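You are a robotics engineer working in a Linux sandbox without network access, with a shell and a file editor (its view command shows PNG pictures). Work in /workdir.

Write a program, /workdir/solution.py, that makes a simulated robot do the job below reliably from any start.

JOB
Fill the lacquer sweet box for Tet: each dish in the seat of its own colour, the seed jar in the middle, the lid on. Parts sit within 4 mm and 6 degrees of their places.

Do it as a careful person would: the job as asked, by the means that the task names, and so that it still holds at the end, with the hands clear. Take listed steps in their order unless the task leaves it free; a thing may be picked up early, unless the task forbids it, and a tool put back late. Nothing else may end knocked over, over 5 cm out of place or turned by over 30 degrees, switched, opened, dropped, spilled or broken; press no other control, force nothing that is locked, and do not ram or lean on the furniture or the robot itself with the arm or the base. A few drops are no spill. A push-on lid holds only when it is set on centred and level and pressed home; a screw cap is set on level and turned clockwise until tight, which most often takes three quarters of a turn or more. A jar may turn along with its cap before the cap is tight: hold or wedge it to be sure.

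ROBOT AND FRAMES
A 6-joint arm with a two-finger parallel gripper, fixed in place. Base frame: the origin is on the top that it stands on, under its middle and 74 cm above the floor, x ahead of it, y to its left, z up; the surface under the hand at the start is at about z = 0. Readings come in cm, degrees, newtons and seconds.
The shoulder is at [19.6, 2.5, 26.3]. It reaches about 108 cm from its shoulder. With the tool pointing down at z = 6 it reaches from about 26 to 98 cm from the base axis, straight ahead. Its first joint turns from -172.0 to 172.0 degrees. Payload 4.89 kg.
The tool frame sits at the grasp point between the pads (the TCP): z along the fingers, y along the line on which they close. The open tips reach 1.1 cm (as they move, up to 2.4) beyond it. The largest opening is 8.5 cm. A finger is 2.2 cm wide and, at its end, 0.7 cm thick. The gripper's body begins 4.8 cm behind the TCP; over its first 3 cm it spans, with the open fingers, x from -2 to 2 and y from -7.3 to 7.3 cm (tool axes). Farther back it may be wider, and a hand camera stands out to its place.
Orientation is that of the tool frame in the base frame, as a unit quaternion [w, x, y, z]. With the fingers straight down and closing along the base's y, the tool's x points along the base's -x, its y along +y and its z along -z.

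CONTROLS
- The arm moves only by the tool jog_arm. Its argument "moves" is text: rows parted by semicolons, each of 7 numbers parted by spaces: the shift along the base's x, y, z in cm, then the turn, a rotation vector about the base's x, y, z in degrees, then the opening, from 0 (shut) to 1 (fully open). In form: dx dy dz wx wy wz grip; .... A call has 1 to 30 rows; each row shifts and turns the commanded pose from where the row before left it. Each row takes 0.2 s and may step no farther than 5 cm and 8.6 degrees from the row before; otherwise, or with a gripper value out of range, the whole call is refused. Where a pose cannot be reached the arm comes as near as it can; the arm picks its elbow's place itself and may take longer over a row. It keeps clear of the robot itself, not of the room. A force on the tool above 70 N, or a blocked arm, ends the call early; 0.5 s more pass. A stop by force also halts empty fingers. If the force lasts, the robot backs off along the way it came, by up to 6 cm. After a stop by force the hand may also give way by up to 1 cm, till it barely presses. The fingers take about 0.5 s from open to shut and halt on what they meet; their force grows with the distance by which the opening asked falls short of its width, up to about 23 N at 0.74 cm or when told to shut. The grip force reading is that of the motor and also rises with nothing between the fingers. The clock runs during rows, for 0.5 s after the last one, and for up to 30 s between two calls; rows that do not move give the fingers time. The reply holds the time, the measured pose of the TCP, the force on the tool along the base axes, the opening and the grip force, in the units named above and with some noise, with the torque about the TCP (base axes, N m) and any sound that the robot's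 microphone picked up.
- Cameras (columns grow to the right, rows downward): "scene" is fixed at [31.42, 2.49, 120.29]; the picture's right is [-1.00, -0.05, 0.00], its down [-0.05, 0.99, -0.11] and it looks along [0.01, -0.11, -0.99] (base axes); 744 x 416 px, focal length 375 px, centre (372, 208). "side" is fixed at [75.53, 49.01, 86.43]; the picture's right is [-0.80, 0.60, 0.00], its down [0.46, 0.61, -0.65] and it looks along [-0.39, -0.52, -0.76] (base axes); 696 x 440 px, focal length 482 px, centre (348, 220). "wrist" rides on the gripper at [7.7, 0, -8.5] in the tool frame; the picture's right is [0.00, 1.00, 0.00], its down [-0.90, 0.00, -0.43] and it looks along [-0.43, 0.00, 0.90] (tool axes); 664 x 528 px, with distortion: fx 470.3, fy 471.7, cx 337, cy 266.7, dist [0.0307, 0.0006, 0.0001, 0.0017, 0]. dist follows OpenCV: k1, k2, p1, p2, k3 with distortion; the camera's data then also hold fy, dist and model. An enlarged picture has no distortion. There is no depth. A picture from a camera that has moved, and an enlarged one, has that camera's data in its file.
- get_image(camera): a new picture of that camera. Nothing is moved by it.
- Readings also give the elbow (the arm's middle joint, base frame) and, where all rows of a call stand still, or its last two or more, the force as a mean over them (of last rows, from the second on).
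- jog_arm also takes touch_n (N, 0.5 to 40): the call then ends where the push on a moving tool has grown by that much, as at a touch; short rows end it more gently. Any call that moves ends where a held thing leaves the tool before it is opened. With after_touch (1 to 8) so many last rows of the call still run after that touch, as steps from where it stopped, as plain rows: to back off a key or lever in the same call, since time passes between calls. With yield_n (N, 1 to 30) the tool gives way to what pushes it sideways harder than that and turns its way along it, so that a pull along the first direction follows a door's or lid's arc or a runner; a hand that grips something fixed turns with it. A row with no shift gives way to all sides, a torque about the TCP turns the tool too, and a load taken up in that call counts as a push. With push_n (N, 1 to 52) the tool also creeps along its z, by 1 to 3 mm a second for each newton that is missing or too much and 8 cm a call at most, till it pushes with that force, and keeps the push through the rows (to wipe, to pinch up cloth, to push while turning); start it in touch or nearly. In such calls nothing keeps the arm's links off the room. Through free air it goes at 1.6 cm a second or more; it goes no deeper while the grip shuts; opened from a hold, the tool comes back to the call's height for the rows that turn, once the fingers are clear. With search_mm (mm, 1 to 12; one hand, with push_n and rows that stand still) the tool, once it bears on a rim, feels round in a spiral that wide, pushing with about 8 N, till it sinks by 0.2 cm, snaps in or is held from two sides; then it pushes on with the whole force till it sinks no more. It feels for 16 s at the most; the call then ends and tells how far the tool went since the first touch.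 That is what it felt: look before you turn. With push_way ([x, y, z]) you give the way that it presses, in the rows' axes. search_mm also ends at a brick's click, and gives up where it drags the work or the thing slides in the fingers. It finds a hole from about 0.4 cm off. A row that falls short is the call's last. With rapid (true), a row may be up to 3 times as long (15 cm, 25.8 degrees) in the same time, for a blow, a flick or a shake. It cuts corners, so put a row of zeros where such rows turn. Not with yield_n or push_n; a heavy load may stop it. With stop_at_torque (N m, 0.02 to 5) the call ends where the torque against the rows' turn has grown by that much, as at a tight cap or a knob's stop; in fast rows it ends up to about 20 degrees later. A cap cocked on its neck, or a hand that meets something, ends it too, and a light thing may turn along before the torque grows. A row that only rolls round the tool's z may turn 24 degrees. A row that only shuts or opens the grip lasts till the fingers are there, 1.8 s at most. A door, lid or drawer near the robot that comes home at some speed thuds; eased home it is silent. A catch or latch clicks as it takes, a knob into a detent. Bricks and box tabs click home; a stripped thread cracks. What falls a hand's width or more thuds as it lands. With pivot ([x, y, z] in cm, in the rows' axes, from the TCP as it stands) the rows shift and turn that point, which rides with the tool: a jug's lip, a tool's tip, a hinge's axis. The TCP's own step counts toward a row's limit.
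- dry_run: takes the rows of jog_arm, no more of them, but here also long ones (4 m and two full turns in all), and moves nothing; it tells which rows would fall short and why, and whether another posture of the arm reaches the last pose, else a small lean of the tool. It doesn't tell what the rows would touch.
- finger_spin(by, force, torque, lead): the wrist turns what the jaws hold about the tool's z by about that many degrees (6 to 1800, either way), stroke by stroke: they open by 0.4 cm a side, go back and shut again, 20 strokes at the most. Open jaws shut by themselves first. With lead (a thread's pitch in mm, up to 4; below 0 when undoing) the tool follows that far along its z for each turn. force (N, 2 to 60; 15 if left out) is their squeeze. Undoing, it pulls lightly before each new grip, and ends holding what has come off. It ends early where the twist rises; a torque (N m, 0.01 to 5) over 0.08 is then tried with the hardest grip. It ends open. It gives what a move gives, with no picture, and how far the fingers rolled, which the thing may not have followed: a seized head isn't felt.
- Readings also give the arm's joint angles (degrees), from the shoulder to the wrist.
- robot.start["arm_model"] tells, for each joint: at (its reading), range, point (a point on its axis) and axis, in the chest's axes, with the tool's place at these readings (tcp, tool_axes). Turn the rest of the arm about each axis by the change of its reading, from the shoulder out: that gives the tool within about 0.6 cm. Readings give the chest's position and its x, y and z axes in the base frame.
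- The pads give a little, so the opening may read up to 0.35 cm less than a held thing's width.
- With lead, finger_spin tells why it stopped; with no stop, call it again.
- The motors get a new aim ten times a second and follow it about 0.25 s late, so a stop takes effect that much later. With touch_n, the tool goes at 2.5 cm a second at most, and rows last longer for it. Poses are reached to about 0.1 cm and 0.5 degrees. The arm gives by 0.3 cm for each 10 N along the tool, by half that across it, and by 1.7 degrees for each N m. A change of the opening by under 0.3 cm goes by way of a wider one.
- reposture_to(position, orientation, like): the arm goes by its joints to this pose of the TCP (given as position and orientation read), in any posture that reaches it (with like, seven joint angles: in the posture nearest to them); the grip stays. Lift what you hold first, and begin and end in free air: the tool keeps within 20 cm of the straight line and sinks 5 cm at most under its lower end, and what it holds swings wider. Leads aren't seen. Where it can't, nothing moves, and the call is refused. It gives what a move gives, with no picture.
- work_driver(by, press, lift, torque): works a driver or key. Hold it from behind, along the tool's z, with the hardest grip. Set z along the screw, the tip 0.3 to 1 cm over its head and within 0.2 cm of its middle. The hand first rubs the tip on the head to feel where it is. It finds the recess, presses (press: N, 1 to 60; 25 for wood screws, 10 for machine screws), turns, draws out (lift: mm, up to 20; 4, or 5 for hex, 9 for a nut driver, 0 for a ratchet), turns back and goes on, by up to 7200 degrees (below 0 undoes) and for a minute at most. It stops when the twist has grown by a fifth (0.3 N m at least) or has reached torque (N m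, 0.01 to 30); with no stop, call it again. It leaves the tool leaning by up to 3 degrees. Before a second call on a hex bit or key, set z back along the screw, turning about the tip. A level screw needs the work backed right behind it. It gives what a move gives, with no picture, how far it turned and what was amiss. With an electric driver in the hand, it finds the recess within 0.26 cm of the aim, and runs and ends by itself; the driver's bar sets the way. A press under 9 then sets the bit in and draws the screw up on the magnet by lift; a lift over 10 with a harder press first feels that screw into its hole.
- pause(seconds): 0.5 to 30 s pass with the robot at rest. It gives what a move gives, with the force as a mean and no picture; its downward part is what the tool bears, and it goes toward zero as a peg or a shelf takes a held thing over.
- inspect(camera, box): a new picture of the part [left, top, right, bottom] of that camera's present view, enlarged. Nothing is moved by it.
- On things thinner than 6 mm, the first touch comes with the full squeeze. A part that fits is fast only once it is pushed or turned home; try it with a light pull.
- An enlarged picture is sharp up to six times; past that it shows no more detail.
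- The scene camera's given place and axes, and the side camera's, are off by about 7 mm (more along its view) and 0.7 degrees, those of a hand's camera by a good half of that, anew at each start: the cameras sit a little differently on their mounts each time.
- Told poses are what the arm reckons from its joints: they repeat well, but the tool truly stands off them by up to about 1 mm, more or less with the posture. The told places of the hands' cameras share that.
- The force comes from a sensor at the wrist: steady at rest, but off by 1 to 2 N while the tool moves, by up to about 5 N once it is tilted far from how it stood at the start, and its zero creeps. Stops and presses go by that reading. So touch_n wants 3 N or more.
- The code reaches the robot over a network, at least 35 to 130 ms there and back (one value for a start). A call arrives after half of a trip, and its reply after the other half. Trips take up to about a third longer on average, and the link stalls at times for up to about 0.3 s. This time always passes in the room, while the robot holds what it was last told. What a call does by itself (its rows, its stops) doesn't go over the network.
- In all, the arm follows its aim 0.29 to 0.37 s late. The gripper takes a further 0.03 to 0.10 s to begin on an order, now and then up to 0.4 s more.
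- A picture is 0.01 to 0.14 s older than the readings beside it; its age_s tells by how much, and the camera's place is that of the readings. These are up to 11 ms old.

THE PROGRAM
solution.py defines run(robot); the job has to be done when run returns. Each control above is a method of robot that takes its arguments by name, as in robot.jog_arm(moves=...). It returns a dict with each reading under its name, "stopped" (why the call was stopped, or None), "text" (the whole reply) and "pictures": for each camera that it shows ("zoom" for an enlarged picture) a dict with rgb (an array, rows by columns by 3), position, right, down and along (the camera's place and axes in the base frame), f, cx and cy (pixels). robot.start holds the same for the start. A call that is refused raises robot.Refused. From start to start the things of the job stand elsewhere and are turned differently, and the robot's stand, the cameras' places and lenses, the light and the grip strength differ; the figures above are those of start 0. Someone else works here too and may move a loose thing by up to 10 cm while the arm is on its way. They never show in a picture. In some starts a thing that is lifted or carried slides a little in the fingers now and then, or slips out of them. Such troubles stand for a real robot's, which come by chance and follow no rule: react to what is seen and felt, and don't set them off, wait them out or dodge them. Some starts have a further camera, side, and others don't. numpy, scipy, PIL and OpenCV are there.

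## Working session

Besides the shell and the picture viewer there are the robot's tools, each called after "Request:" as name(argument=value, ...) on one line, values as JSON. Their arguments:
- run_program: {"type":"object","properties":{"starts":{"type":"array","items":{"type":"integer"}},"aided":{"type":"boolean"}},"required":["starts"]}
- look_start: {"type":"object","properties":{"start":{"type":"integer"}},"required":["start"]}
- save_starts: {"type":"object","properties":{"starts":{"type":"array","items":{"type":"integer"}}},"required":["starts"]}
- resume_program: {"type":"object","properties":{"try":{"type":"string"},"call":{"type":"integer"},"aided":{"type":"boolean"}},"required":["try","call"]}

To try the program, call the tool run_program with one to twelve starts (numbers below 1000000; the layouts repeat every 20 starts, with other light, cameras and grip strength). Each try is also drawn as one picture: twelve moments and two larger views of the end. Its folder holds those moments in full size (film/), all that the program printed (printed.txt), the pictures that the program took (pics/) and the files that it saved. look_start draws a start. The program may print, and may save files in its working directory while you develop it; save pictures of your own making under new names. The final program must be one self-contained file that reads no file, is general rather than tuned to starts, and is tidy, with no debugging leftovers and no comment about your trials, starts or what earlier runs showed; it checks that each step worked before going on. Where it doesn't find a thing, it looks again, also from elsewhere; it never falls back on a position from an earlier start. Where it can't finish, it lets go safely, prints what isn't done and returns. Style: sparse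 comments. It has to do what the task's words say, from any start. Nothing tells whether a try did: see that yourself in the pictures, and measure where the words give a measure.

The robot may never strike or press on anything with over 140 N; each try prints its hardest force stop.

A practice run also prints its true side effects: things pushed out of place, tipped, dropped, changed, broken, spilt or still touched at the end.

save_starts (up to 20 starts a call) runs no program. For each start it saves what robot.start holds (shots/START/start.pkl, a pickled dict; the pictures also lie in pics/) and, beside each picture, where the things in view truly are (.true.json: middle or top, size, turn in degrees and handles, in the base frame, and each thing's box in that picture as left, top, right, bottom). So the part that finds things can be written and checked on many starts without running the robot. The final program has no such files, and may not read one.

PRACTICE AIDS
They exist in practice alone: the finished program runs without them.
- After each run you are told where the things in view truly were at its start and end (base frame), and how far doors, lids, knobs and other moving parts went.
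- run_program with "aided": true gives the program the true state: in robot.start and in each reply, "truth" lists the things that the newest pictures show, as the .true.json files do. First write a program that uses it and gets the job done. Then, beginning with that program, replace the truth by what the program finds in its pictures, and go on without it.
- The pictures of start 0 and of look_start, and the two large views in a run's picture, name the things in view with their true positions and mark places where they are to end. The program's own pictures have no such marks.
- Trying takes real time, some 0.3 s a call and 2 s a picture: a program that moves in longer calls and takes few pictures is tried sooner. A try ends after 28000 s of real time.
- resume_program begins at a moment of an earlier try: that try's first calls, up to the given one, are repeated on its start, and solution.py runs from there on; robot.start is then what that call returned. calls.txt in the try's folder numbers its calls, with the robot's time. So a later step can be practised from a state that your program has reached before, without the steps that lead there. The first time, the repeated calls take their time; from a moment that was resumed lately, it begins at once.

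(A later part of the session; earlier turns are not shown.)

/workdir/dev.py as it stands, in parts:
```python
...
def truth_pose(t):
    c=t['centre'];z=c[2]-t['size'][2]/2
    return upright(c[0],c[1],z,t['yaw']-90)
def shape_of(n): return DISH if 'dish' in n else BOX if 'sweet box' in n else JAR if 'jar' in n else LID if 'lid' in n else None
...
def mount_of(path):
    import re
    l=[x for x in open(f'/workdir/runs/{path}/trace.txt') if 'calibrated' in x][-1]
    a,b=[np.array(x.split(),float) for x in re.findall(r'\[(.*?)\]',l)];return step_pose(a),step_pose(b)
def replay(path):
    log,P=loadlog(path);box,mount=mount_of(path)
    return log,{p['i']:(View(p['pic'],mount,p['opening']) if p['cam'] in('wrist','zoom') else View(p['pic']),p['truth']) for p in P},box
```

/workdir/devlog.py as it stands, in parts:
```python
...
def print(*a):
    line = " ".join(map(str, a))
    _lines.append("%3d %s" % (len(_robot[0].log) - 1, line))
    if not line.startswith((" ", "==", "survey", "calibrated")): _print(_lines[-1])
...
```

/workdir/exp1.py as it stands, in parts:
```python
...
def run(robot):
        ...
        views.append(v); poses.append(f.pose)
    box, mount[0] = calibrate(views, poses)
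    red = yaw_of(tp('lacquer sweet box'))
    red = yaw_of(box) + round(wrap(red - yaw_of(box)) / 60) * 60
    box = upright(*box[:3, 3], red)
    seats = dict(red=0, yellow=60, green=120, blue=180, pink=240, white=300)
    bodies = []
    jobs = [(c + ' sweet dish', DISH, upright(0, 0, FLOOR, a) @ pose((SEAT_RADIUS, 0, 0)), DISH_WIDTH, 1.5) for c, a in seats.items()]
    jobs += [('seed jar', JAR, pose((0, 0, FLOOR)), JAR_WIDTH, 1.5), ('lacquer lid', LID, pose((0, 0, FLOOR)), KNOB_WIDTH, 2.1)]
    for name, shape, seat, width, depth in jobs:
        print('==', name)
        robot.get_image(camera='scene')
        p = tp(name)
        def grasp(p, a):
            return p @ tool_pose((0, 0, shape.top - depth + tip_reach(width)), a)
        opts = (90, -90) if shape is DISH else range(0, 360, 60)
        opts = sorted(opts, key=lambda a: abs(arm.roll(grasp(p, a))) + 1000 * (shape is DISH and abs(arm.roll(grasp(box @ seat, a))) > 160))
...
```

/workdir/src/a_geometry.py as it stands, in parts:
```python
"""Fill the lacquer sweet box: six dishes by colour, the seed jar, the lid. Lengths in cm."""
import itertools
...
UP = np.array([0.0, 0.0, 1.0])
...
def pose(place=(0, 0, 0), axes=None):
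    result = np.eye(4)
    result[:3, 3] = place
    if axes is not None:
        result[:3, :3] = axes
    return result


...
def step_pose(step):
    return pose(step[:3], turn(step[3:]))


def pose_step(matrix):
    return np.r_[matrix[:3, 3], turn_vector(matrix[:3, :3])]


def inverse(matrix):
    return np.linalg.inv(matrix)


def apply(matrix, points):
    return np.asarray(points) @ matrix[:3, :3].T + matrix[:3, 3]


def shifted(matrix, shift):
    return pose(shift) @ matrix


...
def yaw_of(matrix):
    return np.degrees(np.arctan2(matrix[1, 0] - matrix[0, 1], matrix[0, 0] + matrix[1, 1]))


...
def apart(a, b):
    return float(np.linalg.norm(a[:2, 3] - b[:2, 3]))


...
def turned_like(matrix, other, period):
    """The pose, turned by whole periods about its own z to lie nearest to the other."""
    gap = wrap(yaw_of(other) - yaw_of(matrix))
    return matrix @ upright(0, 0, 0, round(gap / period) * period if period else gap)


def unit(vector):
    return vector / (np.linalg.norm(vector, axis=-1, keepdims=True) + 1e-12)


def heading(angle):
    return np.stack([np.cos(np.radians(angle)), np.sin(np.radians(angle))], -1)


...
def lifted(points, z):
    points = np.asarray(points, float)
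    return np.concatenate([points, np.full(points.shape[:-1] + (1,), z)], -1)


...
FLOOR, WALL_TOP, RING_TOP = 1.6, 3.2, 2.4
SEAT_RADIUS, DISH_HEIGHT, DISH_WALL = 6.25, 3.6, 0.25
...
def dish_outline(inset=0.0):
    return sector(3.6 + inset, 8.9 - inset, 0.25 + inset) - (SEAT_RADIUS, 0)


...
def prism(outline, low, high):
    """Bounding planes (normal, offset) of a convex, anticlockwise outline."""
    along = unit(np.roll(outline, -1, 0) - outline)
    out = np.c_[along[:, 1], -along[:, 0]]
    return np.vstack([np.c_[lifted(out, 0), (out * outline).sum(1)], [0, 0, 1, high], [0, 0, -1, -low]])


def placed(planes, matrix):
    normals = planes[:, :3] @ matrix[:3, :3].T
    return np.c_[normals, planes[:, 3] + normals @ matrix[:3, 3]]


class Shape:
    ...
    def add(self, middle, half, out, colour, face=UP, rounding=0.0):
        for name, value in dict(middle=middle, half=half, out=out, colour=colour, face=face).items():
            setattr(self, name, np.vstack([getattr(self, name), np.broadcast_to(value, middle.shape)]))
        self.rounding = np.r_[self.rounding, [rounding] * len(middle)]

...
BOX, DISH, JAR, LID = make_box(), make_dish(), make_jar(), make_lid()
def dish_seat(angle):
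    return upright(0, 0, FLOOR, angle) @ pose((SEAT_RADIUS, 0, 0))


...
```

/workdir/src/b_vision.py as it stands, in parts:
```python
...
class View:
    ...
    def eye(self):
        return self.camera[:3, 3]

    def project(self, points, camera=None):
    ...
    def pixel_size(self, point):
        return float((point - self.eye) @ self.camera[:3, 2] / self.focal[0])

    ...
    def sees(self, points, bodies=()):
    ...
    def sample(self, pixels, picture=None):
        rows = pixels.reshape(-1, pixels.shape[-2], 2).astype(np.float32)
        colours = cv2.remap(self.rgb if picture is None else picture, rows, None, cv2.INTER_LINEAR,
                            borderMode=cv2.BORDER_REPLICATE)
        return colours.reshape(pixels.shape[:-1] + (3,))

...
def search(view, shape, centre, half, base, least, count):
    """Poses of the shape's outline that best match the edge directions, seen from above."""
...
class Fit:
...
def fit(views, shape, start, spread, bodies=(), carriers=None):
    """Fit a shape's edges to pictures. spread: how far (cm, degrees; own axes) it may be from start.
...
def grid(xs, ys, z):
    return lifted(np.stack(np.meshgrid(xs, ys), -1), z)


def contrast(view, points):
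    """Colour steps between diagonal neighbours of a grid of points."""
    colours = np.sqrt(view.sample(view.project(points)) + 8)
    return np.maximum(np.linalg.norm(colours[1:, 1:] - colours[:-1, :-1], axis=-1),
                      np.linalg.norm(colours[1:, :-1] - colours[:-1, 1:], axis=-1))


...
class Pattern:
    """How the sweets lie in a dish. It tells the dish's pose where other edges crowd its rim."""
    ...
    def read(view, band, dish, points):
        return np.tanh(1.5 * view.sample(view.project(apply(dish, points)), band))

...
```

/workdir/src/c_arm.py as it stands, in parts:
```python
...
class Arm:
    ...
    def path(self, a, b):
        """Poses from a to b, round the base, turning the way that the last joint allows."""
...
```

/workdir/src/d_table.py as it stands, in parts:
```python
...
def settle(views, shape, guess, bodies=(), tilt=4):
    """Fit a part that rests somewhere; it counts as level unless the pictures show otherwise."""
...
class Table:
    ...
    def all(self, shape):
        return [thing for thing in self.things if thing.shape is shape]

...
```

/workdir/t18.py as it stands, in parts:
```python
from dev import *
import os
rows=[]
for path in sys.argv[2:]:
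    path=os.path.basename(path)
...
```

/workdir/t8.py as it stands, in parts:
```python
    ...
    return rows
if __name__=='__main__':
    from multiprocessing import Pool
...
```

```bash
cd /workdir && python3 - <<'E'
s=open('dev.py').read()
s=s.replace("""    l=[x for x in open(f'/workdir/runs/{path}/trace.txt') if 'calibrated' in x][-1]""","""    import os
    f=f'/workdir/runs/{path}/trace.txt'
    l=[x for x in open(f if os.path.exists(f) else f.replace('trace','printed')) if 'calibrated' in x][-1]""")
open('dev.py','w').write(s)
E
grep calibrated runs/010_start0/printed.txt; OMP_NUM_THREADS=1 python3 t18.py /tmp/b.pkl runs/010* | tail -1
cat > t19.py <<'E'
from dev import *
R=pickle.load(open('/tmp/a.pkl','rb'))+pickle.load(open('/tmp/b.pkl','rb'))
for far in (0,1):
  for tr in (True,False):
    r=[x for x in R if x['true']==tr and (x['c']<46 and x['px']>0.075)==far and x['seen']>.55]
    print('far' if far else 'near',tr,len(r))
    for k,f in dict(score=lambda x:x['score'],sup=lambda x:x['sup'],c10=lambda x:x['con'][0],c25=lambda x:x['con'][1],c50=lambda x:x['con'][2]).items():
        print('  ',k,np.percentile([f(x) for x in r],[0,2,10,50,90,98,100]))
print('false passing')
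for x in R:
    if not x['true'] and x['score']>.5 and x['sup']>.5 and x['con'][1]>.5 and x['seen']>.55: print(x['path'],x['c'],x['n'],'d %.1f sc %.2f sup %.2f tilt %.0f'%(x['d'],x['score'],x['sup'],x['tilt']),x['con'])
print('true weak')
for x in R:
    if x['true'] and (x['score']<.62 or x['con'][1]<1) and x['seen']>.55: print(x['path'],x['c'],x['n'],'d %.1f sc %.2f sup %.2f seen %.2f px %.3f'%(x['d'],x['score'],x['sup'],x['seen'],x['px']),x['con'])
E
python3 t19.py | cut -c1-110 | head -130
```

```text
010_start9 list index out of range
near True 238
   score [0.51 0.55 0.75 0.86 0.88 0.89 0.9 ]
   sup [0.62 0.67 0.82 0.94 0.98 0.98 0.98]
   c10 [0.22 0.38 0.55 1.65 2.68 3.08 3.66]
   c25 [0.57 0.66 1.05 2.73 3.9  4.59 5.08]
   c50 [0.99 1.67 2.41 4.13 5.79 6.68 7.65]
near False 382
   score [0.45 0.45 0.46 0.49 0.55 0.61 0.64]
   sup [0.2  0.28 0.35 0.49 0.65 0.73 0.8 ]
   c10 [0.04 0.07 0.11 0.28 0.76 1.33 1.53]
   c25 [0.06 0.1  0.16 0.42 1.04 1.83 2.4 ]
   c50 [0.1  0.16 0.28 0.64 1.95 3.74 4.56]
far True 66
   score [0.52 0.58 0.65 0.8  0.87 0.89 0.89]
   sup [0.75 0.76 0.83 0.95 0.99 0.99 0.99]
   c10 [0.28 0.39 0.52 1.2  2.04 2.43 2.83]
   c25 [0.61 0.67 0.94 2.01 3.04 3.58 4.03]
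   c50 [1.22 1.3  1.79 3.15 4.52 5.04 5.73]
far False 127
   score [0.45 0.45 0.46 0.49 0.56 0.59 0.61]
   sup [0.24 0.28 0.36 0.51 0.7  0.74 0.79]
   c10 [0.05 0.05 0.11 0.28 0.77 1.07 1.54]
   c25 [0.07 0.08 0.18 0.42 1.   1.65 2.08]
   c50 [0.11 0.14 0.25 0.64 2.02 3.24 3.7 ]
false passing
012_start0 27 pin d 3.3 sc 0.56 sup 0.69 tilt 6 [0.48 0.6  1.16]
012_start0 36 pin d 3.3 sc 0.57 sup 0.72 tilt 0 [0.48 0.58 0.98]
012_start10 25 red d 2.9 sc 0.55 sup 0.61 tilt 0 [0.38 0.54 2.04]
012_start10 34 pin d 2.6 sc 0.54 sup 0.71 tilt 0 [1.   1.14 1.42]
012_start10 34 whi d 2.7 sc 0.53 sup 0.73 tilt 0 [0.92 1.23 2.01]
012_start10 34 yel d 5.9 sc 0.50 sup 0.67 tilt 4 [0.4  0.52 0.77]
012_start10 44 pin d 2.7 sc 0.51 sup 0.65 tilt 0 [0.82 1.06 1.44]
012_start10 49 pin d 2.5 sc 0.51 sup 0.59 tilt 0 [1.13 1.6  2.34]
012_start10 51 red d 3.1 sc 0.56 sup 0.57 tilt 6 [0.41 0.6  1.46]
012_start10 51 pin d 2.4 sc 0.50 sup 0.64 tilt 0 [1.33 1.82 3.08]
012_start10 53 blu d 16.3 sc 0.51 sup 0.56 tilt 0 [0.38 0.69 0.93]
012_start10 208 red d 3.1 sc 0.55 sup 0.50 tilt 0 [0.39 0.6  1.69]
012_start10 219 red d 3.0 sc 0.56 sup 0.66 tilt 8 [0.34 0.65 2.4 ]
012_start10 219 pin d 2.4 sc 0.52 sup 0.61 tilt 0 [1.31 1.81 3.51]
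012_start10 224 pin d 2.6 sc 0.54 sup 0.71 tilt 0 [1.05 1.32 1.89]
012_start10 224 yel d 5.8 sc 0.53 sup 0.57 tilt 0 [0.33 0.52 0.62]
012_start10 234 red d 3.1 sc 0.55 sup 0.63 tilt 6 [0.47 0.61 1.37]
012_start10 239 pin d 2.6 sc 0.54 sup 0.71 tilt 0 [1.08 1.43 1.95]
012_start10 239 yel d 5.8 sc 0.54 sup 0.56 tilt 0 [0.42 0.51 0.61]
012_start10 249 red d 3.0 sc 0.57 sup 0.71 tilt 5 [0.4  0.62 1.52]
012_start10 249 pin d 2.4 sc 0.51 sup 0.63 tilt 0 [1.51 1.84 3.36]
012_start10 323 red d 2.9 sc 0.51 sup 0.50 tilt 0 [0.56 0.82 2.57]
012_start2 24 blu d 3.3 sc 0.58 sup 0.56 tilt 0 [0.46 0.65 1.28]
012_start2 42 blu d 3.3 sc 0.51 sup 0.64 tilt 0 [0.46 0.59 0.73]
012_start2 67 yel d 3.0 sc 0.53 sup 0.67 tilt 0 [0.42 0.74 2.32]
012_start3 26 red d 3.0 sc 0.59 sup 0.69 tilt 0 [0.4  0.53 2.15]
012_start3 32 red d 2.9 sc 0.61 sup 0.79 tilt 0 [0.45 0.8  1.19]
012_start3 32 whi d 4.6 sc 0.51 sup 0.64 tilt 0 [0.87 1.34 3.52]
012_start3 83 gre d 37.3 sc 0.50 sup 0.52 tilt 0 [0.44 0.56 0.65]
012_start3 95 gre d 37.1 sc 0.53 sup 0.66 tilt 0 [0.59 0.69 1.06]
012_start3 134 whi d 4.5 sc 0.52 sup 0.64 tilt 0 [0.38 0.61 3.25]
012_start3 258 red d 3.0 sc 0.59 sup 0.73 tilt 3 [0.39 0.51 1.74]
012_start4 24 blu d 5.1 sc 0.53 sup 0.54 tilt 0 [0.62 0.9  1.11]
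012_start4 29 blu d 5.0 sc 0.57 sup 0.54 tilt 0 [0.59 0.83 1.06]
012_start4 29 yel d 2.7 sc 0.54 sup 0.68 tilt 0 [1.13 1.46 3.03]
012_start4 48 blu d 5.2 sc 0.52 sup 0.59 tilt 9 [0.53 0.72 1.01]
012_start4 50 blu d 5.2 sc 0.52 sup 0.59 tilt 10 [0.53 0.72 1.11]
012_start4 57 blu d 5.1 sc 0.52 sup 0.72 tilt 11 [0.6  0.77 1.3 ]
012_start4 105 blu d 5.0 sc 0.51 sup 0.72 tilt 11 [0.57 0.77 1.19]
012_start4 107 whi d 3.1 sc 0.55 sup 0.79 tilt 3 [1.49 1.9  2.37]
012_start4 107 yel d 2.7 sc 0.54 sup 0.52 tilt 0 [0.9  1.1  3.66]
012_start4 130 blu d 5.1 sc 0.53 sup 0.60 tilt 9 [0.57 0.77 1.2 ]
012_start4 132 blu d 5.2 sc 0.51 sup 0.71 tilt 11 [0.56 0.77 1.32]
012_start4 134 whi d 2.9 sc 0.53 sup 0.68 tilt 4 [0.97 1.1  2.67]
012_start4 134 whi d 2.5 sc 0.53 sup 0.73 tilt 3 [0.7  1.09 2.22]
012_start4 171 blu d 5.0 sc 0.51 sup 0.63 tilt 10 [0.55 0.79 1.18]
012_start4 173 whi d 2.6 sc 0.52 sup 0.69 tilt 4 [0.98 1.21 2.02]
012_start4 194 blu d 5.0 sc 0.51 sup 0.59 tilt 9 [0.57 0.88 1.25]
012_start9 26 blu d 3.0 sc 0.60 sup 0.72 tilt 3 [0.65 0.8  1.96]
012_start9 26 pin d 3.2 sc 0.55 sup 0.56 tilt 0 [0.66 0.77 1.91]
012_start9 26 yel d 2.4 sc 0.54 sup 0.60 tilt 0 [1.3  1.71 3.7 ]
012_start9 35 pin d 3.3 sc 0.57 sup 0.71 tilt 3 [0.53 0.73 1.28]
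012_start9 35 yel d 2.6 sc 0.55 sup 0.70 tilt 0 [0.97 1.6  3.2 ]
012_start9 42 yel d 28.3 sc 0.54 sup 0.67 tilt 5 [0.46 0.74 1.25]
012_start9 45 pin d 3.1 sc 0.64 sup 0.69 tilt 0 [0.55 0.69 1.53]
012_start9 45 pin d 2.5 sc 0.52 sup 0.52 tilt 0 [0.51 0.63 0.91]
012_start9 68 gre d 3.4 sc 0.52 sup 0.54 tilt 0 [0.6  1.45 4.08]
012_start9 190 yel d 2.4 sc 0.50 sup 0.72 tilt 0 [1.41 2.01 3.59]
true weak
012_start0 24 whi d 0.1 sc 0.88 sup 0.98 seen 1.00 px 0.092 [0.5  0.93 2.01]
012_start0 27 whi d 0.4 sc 0.89 sup 0.98 seen 1.00 px 0.089 [0.47 0.84 1.94]
012_start0 27 gre d 0.5 sc 0.69 sup 0.89 seen 1.00 px 0.097 [0.57 0.85 2.28]
012_start0 27 pin d 0.8 sc 0.52 sup 0.91 seen 1.00 px 0.125 [1.36 2.68 4.24]
012_start0 36 pin d 0.6 sc 0.58 sup 0.92 seen 1.00 px 0.127 [2.05 2.88 3.99]
012_start0 46 whi d 0.3 sc 0.89 sup 0.82 seen 1.00 px 0.070 [0.57 0.82 2.74]
012_start0 64 whi d 0.5 sc 0.88 sup 0.97 seen 1.00 px 0.063 [0.35 0.59 2.07]
012_start0 117 whi d 0.4 sc 0.88 sup 0.98 seen 1.00 px 0.064 [0.41 0.74 2.42]
012_start0 120 whi d 0.5 sc 0.87 sup 0.98 seen 1.00 px 0.081 [0.55 0.81 1.8 ]
012_start0 122 whi d 0.5 sc 0.86 sup 0.98 seen 1.00 px 0.081 [0.32 0.64 1.5 ]
012_start0 137 whi d 0.4 sc 0.86 sup 0.98 seen 1.00 px 0.081 [0.4  0.6  1.65]
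012_start0 158 whi d 0.3 sc 0.88 sup 0.97 seen 1.00 px 0.064 [0.5  0.69 2.07]
012_start0 158 gre d 0.4 sc 0.62 sup 0.88 seen 0.76 px 0.048 [0.56 0.95 2.58]
012_start0 161 whi d 0.5 sc 0.87 sup 0.98 seen 1.00 px 0.081 [0.43 0.85 1.58]
012_start0 163 whi d 0.5 sc 0.87 sup 0.98 seen 1.00 px 0.081 [0.42 0.76 1.76]
012_start0 186 whi d 0.4 sc 0.89 sup 0.98 seen 1.00 px 0.064 [0.4  0.65 2.27]
012_start0 189 whi d 0.5 sc 0.87 sup 0.98 seen 1.00 px 0.081 [0.41 0.76 1.74]
012_start0 200 whi d 0.4 sc 0.88 sup 0.98 seen 0.94 px 0.074 [0.45 0.79 1.67]
012_start0 225 whi d 0.4 sc 0.88 sup 0.97 seen 1.00 px 0.064 [0.45 0.79 2.09]
012_start0 228 whi d 0.5 sc 0.87 sup 0.98 seen 1.00 px 0.081 [0.51 0.79 2.11]
012_start0 230 whi d 0.5 sc 0.87 sup 0.98 seen 1.00 px 0.081 [0.42 0.81 1.98]
012_start0 264 whi d 0.5 sc 0.88 sup 0.98 seen 1.00 px 0.064 [0.38 0.68 2.39]
012_start0 267 whi d 0.5 sc 0.87 sup 0.98 seen 1.00 px 0.081 [0.44 0.75 2.1 ]
012_start0 271 whi d 0.6 sc 0.69 sup 0.82 seen 0.76 px 0.080 [0.36 0.57 1.36]
012_start0 282 whi d 0.5 sc 0.88 sup 0.97 seen 1.00 px 0.064 [0.47 0.67 2.31]
012_start10 44 red d 0.3 sc 0.52 sup 0.75 seen 0.68 px 0.070 [1.83 3.11 4.79]
012_start10 221 red d 0.2 sc 0.57 sup 0.91 seen 0.58 px 0.073 [1.48 2.77 4.09]
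012_start10 297 red d 0.4 sc 0.53 sup 0.81 seen 0.72 px 0.070 [1.73 2.94 4.31]
012_start10 321 red d 0.4 sc 0.53 sup 0.82 seen 0.73 px 0.070 [1.61 2.72 4.94]
012_start2 24 red d 0.5 sc 0.85 sup 0.77 seen 1.00 px 0.105 [0.6  0.89 1.22]
012_start2 24 gre d 0.2 sc 0.69 sup 0.81 seen 1.00 px 0.126 [0.56 0.99 2.22]
012_start3 49 red d 0.1 sc 0.55 sup 0.93 seen 1.00 px 0.078 [1.82 3.08 3.96]
012_start3 58 red d 0.1 sc 0.51 sup 0.87 seen 1.00 px 0.078 [1.75 2.99 4.54]
012_start3 280 whi d 0.6 sc 0.87 sup 0.98 seen 1.00 px 0.065 [0.73 0.98 3.42]
012_start4 24 red d 0.6 sc 0.60 sup 0.98 seen 0.64 px 0.095 [1.05 1.35 2.59]
012_start4 29 whi d 0.3 sc 0.84 sup 0.98 seen 1.00 px 0.096 [0.58 0.95 3.32]
012_start4 29 gre d 0.8 sc 0.59 sup 0.80 seen 1.00 px 0.130 [0.62 1.06 1.56]
012_start4 52 pin d 0.4 sc 0.61 sup 0.94 seen 0.73 px 0.052 [2.05 4.66 5.98]
012_start4 54 gre d 0.9 sc 0.61 sup 0.80 seen 1.00 px 0.085 [0.5  0.91 1.84]
012_start4 59 gre d 0.3 sc 0.75 sup 0.80 seen 1.00 px 0.064 [0.51 0.88 1.79]
012_start4 134 pin d 0.1 sc 0.56 sup 0.89 seen 0.64 px 0.063 [2.68 4.24 6.56]
012_start4 147 pin d 0.3 sc 0.56 sup 0.89 seen 0.64 px 0.063 [2.45 4.12 7.15]
012_start9 23 whi d 0.1 sc 0.82 sup 0.93 seen 1.00 px 0.091 [0.38 0.61 1.38]
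012_start9 26 red d 0.5 sc 0.84 sup 0.94 seen 1.00 px 0.118 [0.44 0.75 1.3 ]
012_start9 26 whi d 0.2 sc 0.79 sup 0.93 seen 1.00 px 0.096 [0.28 0.64 1.32]
012_start9 26 pin d 0.7 sc 0.61 sup 0.85 seen 1.00 px 0.123 [1.52 2.7  4.2 ]
```

```bash
cd /workdir && cat > t20.py <<'E'
from dev import *
import re
class Pattern2:
    CELL=0.1
    def __init__(self, view, dish, inset=0.0, eps=0.1):
        self.eps=eps
        self.points = grid(np.arange(-3, 3, self.CELL), np.arange(-5.2, 5.2, self.CELL), DISH_HEIGHT - 0.4)
        planes = prism(dish_outline(inset), 0, DISH_HEIGHT)
        self.mask = (self.points @ planes[:, :3].T < planes[:, 3]).all(-1) & view.sees(apply(dish, self.points))
        self.known = {blur: self.read(view, self.pic(view,dish), dish, blur) for blur in (2.2, 0.9)}
    def pic(self,view,dish):
        return cv2.GaussianBlur(np.sqrt(view.rgb+8),(0,0),max(0.1,0.4*self.CELL/view.pixel_size(apply(dish,3*UP))))
    def read(self, view, pic, dish, blur):
        flat = view.sample(view.project(apply(dish, self.points)),pic)
        gx, gy = (cv2.Sobel(flat, cv2.CV_32F, *order) / 8 for order in ((1, 0), (0, 1)))
        xx, yy, xy = (cv2.GaussianBlur(m.sum(-1), (0, 0), 0.7) for m in (gx * gx, gy * gy, gx * gy))
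        return cv2.GaussianBlur(np.dstack([xx-yy,2*xy])/(xx+yy+self.eps)[...,None],(0,0),blur)
    def follow(self, view, start, spread):
        seen = view.sees(apply(start, self.points)) & self.mask
        if seen.sum() < 0.3*self.mask.sum():
            return Fit(start)
        step, spread, pic = np.zeros(6), np.asarray(spread, float), self.pic(view,start)
        free=np.flatnonzero(spread)
        for blur, known in self.known.items():
            known = unit(known[seen].ravel())
            def misses(values):
                now = unit(self.read(view, pic, start @ step_pose(values * spread), blur)[seen].ravel())
                return np.r_[now - known, 0.04 * values]
            for _ in range(8):
                miss = misses(step)
                slope = np.stack([(misses(step + d) - miss) / 0.05 for d in 0.05 * np.eye(6)], 1)
                step = step - np.clip(1.5 * np.linalg.lstsq(slope, miss, rcond=None)[0], -0.7, 0.7)
        return Fit(start @ step_pose(step * spread), 1 - np.sum(misses(step)[:-6] ** 2) / 2, seen.mean())
def episodes(path):
    L=open(f'runs/{path}/trace.txt').read().split('\n');E=[];name=None
    for l in L:
        m=re.match(r' *(\d+) +(.*)',l)
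        if not m: continue
        c,t=int(m[1]),m[2]
        if t.startswith('near'): name=re.search(r"'(\w+)",t)[1];nc=c
        if t.startswith('closed'): E.append(dict(name=name,near=nc,closed=c,held=[],after=None))
        if t.startswith('held') and E and name==E[-1]['name']: E[-1]['held'].append(c)
    return E
def T_of(T,name): return [t for n,t in T.items() if n.startswith(name)][0]
if __name__=='__main__':
  for path in sys.argv[1:]:
    log,V,box=replay(path)
    for e in episodes(path):
        if not e['held']: continue
        v,T=V[e['closed']];d=settle([v],DISH,truth_pose(T_of(T,e['name']))).pose
        held=inverse(v.hand)@d;c=e['held'][0];w,_=V[c];g=w.hand@held;s=f"{path[9:]} {e['name']} {c}"
        for P in (Pattern(v,d),Pattern2(v,d,0.1)):
            t0=time.time();f=P.follow(w,g,(0.1,0.4,0.5,5,0.5,0.5));s+=' | %.2f %s'%(f.support,pose_step(inverse(g)@f.pose)[:4])
        print(s,'%.1fs'%(time.time()-t0))
E
OMP_NUM_THREADS=1 python3 t20.py 012_start{0,2,3,4,9,10} | sed 's/  */ /g'
```

```text
0 blue 75 | 0.89 [0. 0.01 0.01 0.24] | 0.94 [-0.02 0.12 0.06 2.21] 0.1s
0 gree 176 | 0.85 [-0. 0.1 0.09 2.57] | 0.88 [ 0.02 -0.09 -0.06 -1.8 ] 0.1s
0 pink 215 | 0.94 [ 0.02 0. -0.03 -0.22] | 0.95 [ 0.01 0.13 -0.09 2.18] 0.1s
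0 yell 254 | 0.84 [-0.01 0.03 0.02 0.57] | 0.92 [-0.04 0.34 0.38 4.52] 0.1s
0 whit 293 | 0.87 [ 0.03 0.02 0.01 -0.23] | 0.91 [-0.01 0.18 -0.01 2.95] 0.1s
0 red 332 | 0.84 [ 0.01 -0.02 -0. -0.63] | 0.87 [0.01 0.36 0.38 2.76] 0.1s
2 pink 56 | 0.87 [-0.06 0.1 0.02 1.99] | 0.83 [-0.01 0.51 0.37 9.09] 0.1s
2 whit 80 | 0.85 [-0.04 0.07 -0.06 0.28] | 0.89 [ 0.01 -0.07 0.1 -0.39] 0.1s
2 blue 101 | 0.79 [-0.03 0.03 -1.03 0.6 ] | 0.31 [-0.37 3.78 3.68 25.15] 0.1s
2 blue 119 | 0.89 [-0.01 0.01 0.01 0.01] | 0.90 [-0. 0.13 0.15 0.79] 0.1s
2 blue 145 | 0.89 [-0.01 -0.05 0.04 -0.58] | 0.94 [-0.03 0.04 -0.01 0.34] 0.1s
2 red 166 | 0.82 [-0.03 -0. -0.03 -0.03] | 0.87 [0.02 0.33 0.28 1.65] 0.1s
2 gree 187 | 0.95 [-0.01 0. 0.01 0.01] | 0.94 [-0.01 0.07 0.07 0.39] 0.1s
2 gree 213 | 0.92 [-0. -0.02 0.01 -0.28] | 0.94 [-0.01 -0.01 0.01 -0.17] 0.1s
2 yell 236 | 0.69 [ 0.03 -0.04 0.14 0.29] | 0.80 [ 0.01 -0.04 0.13 0.2 ] 0.1s
3 gree 70 | 0.95 [ 0. 0.01 0.01 -0.07] | 0.95 [-0. -0.14 0.13 -0.64] 0.1s
3 blue 111 | 0.86 [ 0.02 -0.06 0.03 0.21] | 0.92 [ 0.01 -0.18 0.1 -0.32] 0.1s
3 blue 146 | 0.85 [ 0.02 -0.03 0.01 0.35] | 0.91 [ 0.01 -0.16 0.09 -0.34] 0.1s
3 blue 184 | 0.86 [ 0. -0.07 -0.01 -0.78] | 0.95 [0.03 0.03 0.12 1.03] 0.1s
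3 yell 205 | 0.52 [-0.09 0.09 0.17 1.27] | 0.73 [-0.08 0.93 1.12 8.04] 0.1s
3 pink 248 | 0.84 [ 0.03 0.02 0.01 -0.32] | 0.88 [ 0.01 -0.34 0.25 -1.36] 0.1s
3 red 270 | 0.69 [ 0.09 -0.12 0.11 -0.24] | 0.76 [ 0.03 -0.01 0.03 0.57] 0.1s
3 whit 291 | 0.91 [-0. -0.02 -0.02 -0.21] | 0.88 [-0. 0.34 0.27 1.89] 0.1s
4 gree 93 | 0.22 [-0.02 0.1 -0.17 -8.57] | 0.81 [ 0.02 -0.1 -0.38 1.78] 0.1s
4 yell 120 | 0.77 [-0. 0.07 0.08 0.65] | 0.80 [-0.01 0.61 0.57 3.87] 0.1s
4 pink 161 | 0.79 [ 0.02 0.24 -0.06 2.06] | 0.83 [-0.02 0.04 0.14 0.92] 0.1s
4 whit 184 | 0.93 [ 0. -0.02 0.01 0.08] | 0.90 [-0.01 0.01 0.01 0.49] 0.1s
4 red 207 | 0.96 [-0.01 -0.02 -0.02 -0.01] | 0.95 [-0.01 0.21 0.2 1.08] 0.1s
9 blue 58 | 0.73 [-0.03 0.04 0.02 0.61] | 0.84 [-0.09 0.5 0.24 8.95] 0.1s
9 gree 79 | 0.73 [ 0.03 -0.12 0.03 -0.07] | 0.85 [ 0.02 -0.2 0.1 -0.41] 0.1s
9 pink 100 | 0.88 [ 0.01 -0. -0.02 -0.11] | 0.91 [ 0.01 0.06 -0.05 1.11] 0.1s
9 yell 122 | 0.86 [0.01 0.01 0.01 0.06] | 0.85 [0.01 0.29 0.29 1.67] 0.1s
9 yell 202 | 0.76 [ 0.03 -0.06 -0.06 -0.49] | 0.84 [0.05 0.16 0.2 1.52] 0.1s
9 whit 224 | 0.87 [-0. 0.05 0.04 0.17] | 0.85 [0.01 0.38 0.34 2.53] 0.1s
9 red 245 | 0.96 [-0.02 -0.02 -0.03 -0.11] | 0.95 [-0.01 0.09 0.1 0.35] 0.1s
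10 blue 85 | 0.92 [ 0.01 -0.02 -0.02 -0.45] | 0.96 [0.02 0.15 0.12 2.86] 0.1s
10 gree 106 | 0.94 [0.01 0.01 0.01 0.08] | 0.88 [-0.03 0.43 0.46 3.63] 0.1s
10 gree 162 | 0.70 [ 0.01 -0.17 0.05 0.06] | 0.86 [ 0.01 -0.29 0.14 -0.52] 0.1s
10 pink 287 | 0.79 [-0.01 0.07 -0.01 0.31] | 0.84 [-0.02 0.54 0.33 2.58] 0.1s
10 whit 311 | 0.93 [-0.01 -0.01 -0.01 -0.28] | 0.91 [-0.01 0.25 0.21 1.32] 0.1s
10 red 334 | 0.73 [ 0.05 0.04 -0.02 1.22] | 0.78 [ 0.05 0.02 -0.01 0.66] 0.1s
```

```bash
cd /workdir && sed -i 's|(misses(step + d) - miss) / 0.05 for d in 0.05 \* np.eye(6)|(misses(step + d) - misses(step - d)) / 0.2 for d in 0.1 * np.eye(6)|' t20.py && OMP_NUM_THREADS=1 python3 t20.py 012_start{0,2,3,4,9,10} | sed 's/  */ /g' | cut -d'|' -f1,3
```

```text
0 blue 75 | 0.94 [-0.02 -0.02 0.1 -0.58] 0.2s
0 gree 176 | 0.88 [ 0. 0. -0.03 -0.08] 0.2s
0 pink 215 | 0.95 [ 0.01 -0.05 0.02 -0.86] 0.2s
0 yell 254 | 0.93 [-0.03 0.11 0.13 1.71] 0.2s
0 whit 293 | 0.91 [-0.01 0.05 0.08 1.1 ] 0.2s
0 red 332 | 0.88 [ 0.01 0.05 0.07 -0.03] 0.2s
2 pink 56 | 0.84 [-0. 0.04 0.06 0.54] 0.2s
2 whit 80 | 0.89 [ 0.01 -0.2 0.2 -1.67] 0.2s
2 blue 101 | 0.79 [-0.03 0.32 -0.76 2.62] 0.2s
2 blue 119 | 0.90 [-0.01 0. 0.03 -0.38] 0.2s
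2 blue 145 | 0.94 [-0.03 -0.01 0.03 -0.01] 0.2s
2 red 166 | 0.88 [ 0.01 0.03 0.04 -0.07] 0.2s
2 gree 187 | 0.94 [-0.01 -0.02 -0.01 -0.13] 0.2s
2 gree 213 | 0.94 [-0.01 -0.03 0.02 -0.31] 0.2s
2 yell 236 | 0.80 [-0. -0.12 0.17 -0.55] 0.2s
3 gree 70 | 0.95 [-0. -0.16 0.14 -0.78] 0.2s
3 blue 111 | 0.92 [ 0.01 -0.07 0.04 -0.12] 0.2s
3 blue 146 | 0.91 [ 0.01 -0.08 0.04 -0.17] 0.2s
3 blue 184 | 0.95 [ 0.02 -0.13 0.01 -1.52] 0.2s
3 yell 205 | 0.74 [-0.06 0.46 0.58 4.47] 0.2s
3 pink 248 | 0.88 [ 0.01 -0.31 0.23 -1.36] 0.2s
3 red 270 | 0.77 [ 0.02 -0.23 0.21 -0.97] 0.2s
3 whit 291 | 0.88 [0. 0.16 0.12 1. ] 0.2s
4 gree 93 | 0.81 [ 0.02 0.03 -0.46 2.04] 0.2s
4 yell 120 | 0.81 [0. 0.18 0.18 1.47] 0.2s
4 pink 161 | 0.83 [-0.03 -0.23 0.36 -2.03] 0.2s
4 whit 184 | 0.90 [-0.01 -0.02 0.04 0.13] 0.2s
4 red 207 | 0.95 [-0.01 -0.01 0.01 -0.27] 0.2s
9 blue 58 | 0.84 [-0.09 0.1 0.03 1.21] 0.2s
9 gree 79 | 0.86 [ 0.03 0.04 -0.05 0.28] 0.2s
9 pink 100 | 0.91 [ 0.01 -0.09 0.06 -1. ] 0.2s
9 yell 122 | 0.85 [0.01 0.07 0.09 0.33] 0.2s
9 yell 202 | 0.84 [ 0.06 -0.01 0.02 -0.32] 0.2s
9 whit 224 | 0.85 [0.01 0.1 0.08 0.72] 0.2s
9 red 245 | 0.95 [-0. -0. 0.02 -0.24] 0.2s
10 blue 85 | 0.96 [0.01 0.02 0.03 0.4 ] 0.2s
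10 gree 106 | 0.88 [-0. 0.24 0.27 1.95] 0.2s
10 gree 162 | 0.87 [ 0.03 -0.01 -0.03 0.11] 0.2s
10 pink 287 | 0.85 [-0. 0.11 0.03 0.77] 0.2s
10 whit 311 | 0.91 [-0.01 0.11 0.1 0.51] 0.2s
10 red 334 | 0.78 [ 0.03 -0.14 0.11 -0.56] 0.2s
```

```bash
cd /workdir && python3 - <<'E'
import pickle,glob,collections,re
log=pickle.load(open('runs/012_start0/log.pkl','rb'))
for i in list(range(117,131)):
    if log[i][0]=='dry_run': print(i,log[i][2]['text'][:700])
print(log[76][2]['text'])
C=collections.Counter()
for f in glob.glob('runs/012*/log.pkl'):
    for n,kw,r in pickle.load(open(f,'rb')):
        if n=='dry_run': C[re.sub(r'[-\d.]+','#',r['text'])[-150:]]+=1
for k,v in C.most_common(8): print(v,repr(k))
print(log[0][2]['arm_model'])
E
python3 - <<'E'
import json,glob
for s in range(20):
    T={}
    for f in glob.glob(f'/workdir/shots/{s}/pics/*.true.json'):
        for t in json.load(open(f))['things']: T[t['name']]=t
    b=T.get('lacquer sweet box');print(s,b and (b['centre'][:2],b.get('yaw')),end='; ')
E
```

```text
118 would fall short: row 14, 15, 16 (row 14: the arm would meet the robot's body; short by 2.0 cm and 1.0 degrees; no clear posture reaches the last pose from here; it does with the tool turned by [1.0, 21.0, 22.0] degrees about the base axes)
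127 would fall short: row 14, 15, 16 (row 14: the arm would meet the robot's body; short by 2.4 cm and 2.0 degrees; no clear posture reaches the last pose from here; it does with the tool turned by [1.0, 21.0, 22.0] degrees about the base axes)
128 would fall short: row 14, 15, 16 (row 14: the arm would meet the robot's body; short by 1.7 cm and 15.0 degrees; no clear posture reaches the last pose from here; it does with the tool turned by [1.0, 21.0, 22.0] degrees about the base axes)
129 would fall short: row 14, 15, 16 (row 14: the arm would meet the robot's body; short by 1.9 cm and 0.0 degrees; no clear posture reaches the last pose from here; it does with the tool turned by [1.0, 21.0, 22.0] degrees about the base axes)
time: 148.5
position: [23.14, -8.58, 10.82]
orientation: [-0.198, 0.685, 0.672, 0.2]
force: [0.3, -2.0, 0.3]
torque: [0.13, 0.09, 0.02]
opening: 5.31
gripper_force: 22.7
joint angles: [-81.1, -10.4, 0.0, 154.0, 111.3, 84.8, 8.5]
elbow: [5.5, 7.69, 68.1]
out of reach, approached as far as the arm can: row 2 (row 2: the arm would meet the robot's body; short by 0.3 cm and 0.0 degrees)
joints allow a turn about the tool's z of: [160.0, 0.0]
chest position: [0.03, 0.01, 26.3]
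chest axes: [[1.0, 0.0, 0.0], [0.0, 1.0, 0.0], [0.0, 0.0, 1.0]]
74 'every row is in reach'
25 ' short by # cm and # degrees; no clear posture reaches the last pose from here; it does with the tool turned by [#, #, #] degrees about the base axes)'
2 "would fall short: row # (row #: the arm would meet the robot's body; short by # cm and # degrees; another posture of the arm reaches the last pose)"
1 "would fall short: row #, # (row #: the arm would meet the robot's body; short by # cm and # degrees; another posture of the arm reaches the last pose)"
1 'l short: row #, #, # (row #: joint # at its end (# is at the shoulder); short by # cm and # degrees; another posture of the arm reaches the last pose)'
{'at': [-79.32, 13.86, 0.0, 103.56, 117.44, 90.04, -79.34], 'range': [[-170.0, 170.0], [-95.0, 112.0], [0.0, 0.0], [2.0, 164.0], [-66.0, 273.0], [-170.0, 170.0], [-175.0, 175.0]], 'point': [[6.0, 0.0, 0.0], [19.56, 2.56, 0.0], [19.56, 2.56, 0.0], [8.58, -9.88, 41.27], [15.02, -44.07, 23.21], [27.5, -41.72, 23.21], [29.35, -51.55, 13.22]], 'axis': [[0.0, 0.0, 1.0], [0.9827, 0.1853, 0.0], [0.0, 0.0, 0.0], [0.9827, 0.1853, 0.0], [-0.9827, -0.1853, 0.0], [-0.1853, 0.9827, -0.0003], [-0.0007, -0.0004, -1.0]], 'slides': [False, False, False, False, False, False, False], 'tcp': [29.34, -51.55, -0.99], 'tool_axes': [[-1.0, -0.0003, 0.0007], [-0.0003, 1.0, -0.0004], [-0.0007, -0.0004, -1.0]]}
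0 ([33.0, -8.0], 90.0); 1 ([33.0, -8.0], 90.0); 2 ([35.4, -7.9], 11.0); 3 ([32.4, -47.2], 89.0); 4 ([33.0, -8.0], 90.0); 5 ([44.8, 1.9], -165.0); 6 ([32.2, -19.8], 95.0); 7 ([32.4, -8.8], 87.0); 8 ([41.4, -7.5], -170.0); 9 ([28.3, 17.3], 134.0); 10 ([33.0, -3.0], 90.0); 11 ([36.2, -7.5], 3.0); 12 ([33.0, -8.0], 90.0); 13 ([39.8, -7.5], 90.0); 14 ([32.6, -47.1], 90.0); 15 ([32.2, -14.2], 93.0); 16 ([33.0, -8.0], 90.0); 17 ([33.1, -7.3], 87.0); 18 ([38.7, -9.5], -5.0); 19 ([34.3, -8.7], 95.0); 
```

```bash
cd /workdir && python3 - <<'E'
import pickle
for s,rng,name in ((4,range(141,146),'white'),(2,range(97,106),'blue'),(4,range(88,95),'green')):
    log=pickle.load(open(f'runs/012_start{s}/log.pkl','rb'))
    for i in rng:
        n,kw,r=log[i]
        t=[(x['centre'],x.get('yaw'),{k:v for k,v in x.items() if k not in('name','centre','yaw','size','box')}) for x in r.get('truth',[]) if x['name'].startswith(name)]
        print(s,i,n,len(kw.get('moves','').split(';')),r.get('time'),r.get('position'),r.get('opening'),r.get('stopped'),t,[l for l in r['text'].split('\n') if 'sound' in l or 'heard' in l])
E
grep -h "slipped\|held 0" runs/011*/printed.txt | sed 's/  */ /g' | awk '$6<-0.3 || /slipped/' | head
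```

```text
4 141 jog_arm 3 288.8 [21.71, -30.15, 5.12] 5.28 None [([21.7, -30.1, 2.6], -6.0, {'tilt': 0, 'foot_top_z': [0.8, 4.4]})] []
4 142 get_image 1 None None None None [([21.7, -30.1, 2.6], -6.0, {'tilt': 0, 'foot_top_z': [0.8, 4.4]})] []
4 143 jog_arm 8 291.7 [21.66, -30.12, 10.74] 0.0 stopped in row 8: the held thing left the tool; the commanded pose is now the measured one [([22.4, -29.4, 2.6], 8.0, {'tilt': 0, 'foot_top_z': [0.8, 4.4]})] []
4 144 jog_arm 27 298.4 [37.59, -9.29, 19.07] 8.53 None [([22.4, -29.4, 2.6], 8.0, {'tilt': 0, 'foot_top_z': [0.8, 4.4]})] []
4 145 get_image 1 None None None None [([22.4, -29.4, 2.6], 8.0, {'tilt': 0, 'foot_top_z': [0.8, 4.4]})] []
2 97 jog_arm 3 175.9 [34.01, -50.87, 5.23] 5.31 None [([34.0, -50.9, 2.6], 94.0, {'tilt': 0, 'foot_top_z': [0.8, 4.4]})] []
2 98 get_image 1 None None None None [([34.0, -50.9, 2.6], 94.0, {'tilt': 0, 'foot_top_z': [0.8, 4.4]})] []
2 99 jog_arm 8 178.3 [34.03, -50.84, 11.05] 5.31 None [([34.0, -50.8, 8.4], 94.0, {'tilt': 0, 'foot_top_z': [6.6, 10.3]})] []
2 100 jog_arm 24 183.8 [34.25, -1.74, 11.1] 5.28 None [([34.2, -1.8, 7.5], -169.0, {'tilt': 0, 'foot_top_z': [5.7, 9.3]})] []
2 101 get_image 1 None None None None [([34.2, -1.8, 7.5], -170.0, {'tilt': 0, 'foot_top_z': [5.7, 9.3]})] []
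2 102 jog_arm 3 185.6 [34.22, -1.76, 12.22] 5.28 None [([34.2, -1.8, 8.6], -170.0, {'tilt': 0, 'foot_top_z': [6.8, 10.4]})] []
2 103 jog_arm 24 189.0 [42.48, -25.41, 12.34] 0.0 stopped in row 14: the held thing left the tool; the commanded pose is now the measured one [([41.0, -24.3, 1.8], 144.0, {'tilt': 0, 'foot_top_z': [0.0, 3.6]})] []
2 104 jog_arm 14 193.1 [37.89, -8.38, 18.97] 8.51 None [([41.0, -24.3, 1.8], 144.0, {'tilt': 0, 'foot_top_z': [0.0, 3.6]})] []
2 105 get_image 1 None None None None [([41.0, -24.3, 1.8], 144.0, {'tilt': 0, 'foot_top_z': [0.0, 3.6]})] []
4 88 jog_arm 3 161.9 [52.53, -13.77, 4.13] 5.28 None [([52.8, -13.6, 1.8], 30.0, {'tilt': 0, 'foot_top_z': [0.0, 3.6]})] []
4 89 get_image 1 None None None None [([52.8, -13.6, 1.8], 30.0, {'tilt': 0, 'foot_top_z': [0.0, 3.6]})] []
4 90 jog_arm 8 164.4 [52.5, -13.78, 10.66] 5.28 None [([52.7, -13.6, 8.3], 30.0, {'tilt': 0, 'foot_top_z': [6.5, 10.1]})] []
4 91 jog_arm 18 168.7 [47.18, -6.86, 10.7] 5.28 None [([47.3, -7.1, 8.4], -63.0, {'tilt': 0, 'foot_top_z': [6.6, 10.2]})] []
4 92 jog_arm 18 173.1 [30.16, -2.4, 10.68] 5.28 None [([29.8, -2.6, 7.9], -150.0, {'tilt': 2, 'foot_top_z': [6.0, 9.8]})] []
4 93 get_image 1 None None None None [([29.8, -2.6, 7.9], -150.0, {'tilt': 2, 'foot_top_z': [6.0, 9.8]})] []
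4 94 jog_arm 2 174.8 [30.24, -2.44, 11.24] 5.28 None [([30.0, -2.5, 8.5], -150.0, {'tilt': 1, 'foot_top_z': [6.6, 10.3]})] []
```

```bash
cd /workdir && cat > t21.py <<'E'
from dev import *
rng=np.random.default_rng(0);S={k:[] for k in ('seated','empty','high','jar','nojar')}
for path in sys.argv[1:]:
    log,V,box0=replay(path)
    for c,(v,T) in V.items():
        if log[c][0]!='get_image' or v.hand is None or c<45: continue
        op=[l[2]['opening'] for l in log[:c+1] if 'opening' in l[2]][-1]
        if op<5.9: continue
        tb=T['lacquer sweet box'];box=box0 if np.hypot(*(box0[:2,3]-tb['centre'][:2]))<1 else shifted(turned_like(truth_pose(tb),box0,60),(0.04,-0.1,0))
        if apart(v.hand,box)>10 or v.hand[2,3]>20: continue
        if apart(truth_pose({'yaw':0,**T['lacquer lid']}),box)<10: continue
        occ={}
        for a in range(0,360,60):
            g=box@dish_seat(a)
            for n,t in T.items():
                if 'dish' in n and np.hypot(*(g[:2,3]-t['centre'][:2]))<.6 and t['centre'][2]<3.6: occ[a]=n
        jar=np.hypot(*(box[:2,3]-T['seed jar']['centre'][:2]))<.6
        B={a:placed(DISH.body[0],box@dish_seat(a)) for a in occ}
        if jar: B['j']=placed(JAR.body[0],box@pose(FLOOR*UP))
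        for a in range(0,360,60):
            g=box@dish_seat(a);bod=[b for k,b in B.items() if k!=a]
            f=fit([v],DISH,g,(0.08,0.08,0.05,0,0,0.7),bod)
            if f.seen<.5: continue
            inside = apply(g,grid(np.linspace(-1.2, 1.6, 8), np.linspace(-1.6, 1.6, 9), DISH_HEIGHT - 0.4))
            con=np.median(contrast(v,inside))
            S['seated' if a in occ else 'empty'].append((f.support,con,path[9:],c,occ.get(a,'')[:3],round(f.seen,2)))
            if a in occ: S['high'].append((fit([v],DISH,shifted(g,-0.8*UP),(0.08,0.08,0.05,0,0,0.7),bod).support,con,path[9:],c))
        f=fit([v],JAR,box@pose(FLOOR*UP),(0.08,0.08,0.05,0,0,0),[b for k,b in B.items() if k!='j'])
        if f.seen>.5: S['jar' if jar else 'nojar'].append((f.support,0,path[9:],c))
for k,r in S.items():
    print(k,len(r),np.percentile([x[0] for x in r],[0,2,10,50,90,98,100]),np.percentile([x[1] for x in r],[0,2,10,50,90,98,100]))
print([(round(x[0],2),round(float(x[1]),1),*x[2:]) for x in sorted(S['seated'])[:12]]);print([(round(x[0],2),round(float(x[1]),1),*x[2:]) for x in sorted(S['empty'])[-12:]])
E
OMP_NUM_THREADS=1 python3 t21.py 012_start{0,2,3,4,9,10}
```

```text
seated 303 [0.46 0.55 0.69 0.84 0.96 0.98 0.99] [0.88 1.58 2.23 3.65 5.09 6.19 7.21]
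empty 169 [0.03 0.06 0.22 0.57 0.79 0.85 0.85] [0.08 0.2  0.33 0.48 2.69 3.83 4.56]
high 303 [0.17 0.32 0.52 0.74 0.87 0.94 0.97] [0.88 1.58 2.23 3.65 5.09 6.19 7.21]
jar 20 [0.4  0.42 0.46 0.49 0.55 0.56 0.56] [0. 0. 0. 0. 0. 0. 0.]
nojar 75 [0.02 0.03 0.03 0.12 0.17 0.2  0.2 ] [0. 0. 0. 0. 0. 0. 0.]
[(0.46, 2.0, '2', 246, 'gre', 1.0), (0.52, 1.6, '2', 323, 'gre', 1.0), (0.53, 2.1, '2', 291, 'gre', 1.0), (0.54, 3.0, '9', 140, 'gre', 0.97), (0.55, 2.4, '4', 145, 'gre', 1.0), (0.55, 2.0, '2', 276, 'gre', 1.0), (0.55, 1.8, '2', 272, 'gre', 1.0), (0.56, 2.9, '9', 210, 'gre', 0.91), (0.57, 2.5, '2', 325, 'gre', 1.0), (0.61, 3.6, '9', 174, 'pin', 0.76), (0.62, 4.1, '3', 328, 'gre', 0.94), (0.65, 3.3, '3', 330, 'red', 1.0)]
[(0.82, 0.4, '10', 118, '', 1.0), (0.82, 0.4, '10', 255, '', 1.0), (0.82, 0.3, '9', 180, '', 1.0), (0.82, 0.5, '9', 150, '', 1.0), (0.82, 0.3, '10', 232, '', 1.0), (0.84, 0.3, '9', 140, '', 1.0), (0.84, 0.4, '10', 255, '', 1.0), (0.85, 0.4, '10', 263, '', 1.0), (0.85, 0.4, '10', 274, '', 1.0), (0.85, 0.4, '10', 200, '', 1.0), (0.85, 0.4, '10', 247, '', 1.0), (0.85, 0.4, '10', 217, '', 1.0)]
```

```bash
cd /workdir && cat > t22.py <<'E'
from dev import *
import re
rng=np.random.default_rng(0);S=[];E={0:[],1:[]}
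for path in sys.argv[1:]:
    log,V,box0=replay(path)
    calls=sorted({int(l.split()[0]) for l in open(f'runs/{path}/trace.txt') if re.match(r' *\d+ +box ',l)})
    for c in calls:
        v,T=V[c]
        tb=T['lacquer sweet box'];box=box0 if np.hypot(*(box0[:2,3]-tb['centre'][:2]))<1 else shifted(turned_like(truth_pose(tb),box0,60),(0.04,-0.1,0))
        ins=[];oth=[];occ=set()
        for n,t in T.items():
            sh=shape_of(n)
            if sh in (DISH,JAR):
                p=truth_pose({'yaw':0,**t})
                if apart(p,box)<7.5 and p[2,3]<1.8: ins.append((sh,inverse(box)@p)); occ.add(round(yaw_of(inverse(box)@p)/60)%6 if sh is DISH else -1)
                else: oth.append(placed(sh.body[0],p))
        def sup(b):
            f=fit([v],BOX,b,(0.25,0.25,0,0,0,0.6),oth+[placed(sh.body[0],b@r) for sh,r in ins]);return f
        f=sup(box);w=[sup(shifted(box,lifted(rng.uniform(3,10)*heading(rng.uniform(0,360)),0))) for _ in range(4)]
        load=[l[2]['opening'] for l in log[:c+1] if 'opening' in l[2]][-1]<5.9
        S.append((load,len(ins),f.support,f.seen,[x.support for x in w],[x.seen for x in w]))
        if not load:
            for a in range(6):
                pts=apply(box@dish_seat(60*a),grid(np.linspace(-0.7,1.1,6),np.linspace(-1.1,1.1,7),1.7))
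                if v.sees(pts).all(): E[a in occ].append(np.median(contrast(v,pts)))
for load in (1,0):
  for lo,hi in ((0,.08),(.08,.16),(.16,1)):
    r=[s[2] for s in S if s[0]==load and lo<s[3]<=hi];w=[a for s in S if s[0]==load for a,b in zip(s[4],s[5]) if lo<b<=hi]
    if r and w: print(load,lo,hi,len(r),np.percentile(r,[0,5,50]),'wrong',len(w),np.percentile(w,[50,90,98,100]))
print(len(BOX.middle));print([(k,len(e),np.percentile(e,[0,2,10,50,90,98,100])) for k,e in E.items()])
E
OMP_NUM_THREADS=1 python3 t22.py 012_start{0,2,3,4,9,10}
```

```text
1 0 0.08 9 [0.32 0.35 0.46] wrong 45 [0.05 0.18 0.33 0.52]
1 0.08 0.16 30 [0.29 0.31 0.43] wrong 121 [0.05 0.12 0.16 0.18]
1 0.16 1 63 [0.24 0.3  0.51] wrong 242 [0.05 0.09 0.12 0.17]
0 0 0.08 2 [0.39 0.4  0.42] wrong 10 [0.11 0.15 0.17 0.18]
0 0.08 0.16 13 [0.43 0.44 0.49] wrong 50 [0.04 0.11 0.14 0.25]
0 0.16 1 32 [0.36 0.41 0.51] wrong 128 [0.06 0.09 0.11 0.12]
270
[(0, 110, array([0.03, 0.04, 0.1 , 0.27, 0.52, 0.8 , 0.85])), (1, 168, array([1.04, 1.18, 1.89, 3.4 , 4.56, 5.05, 6.3 ]))]
```

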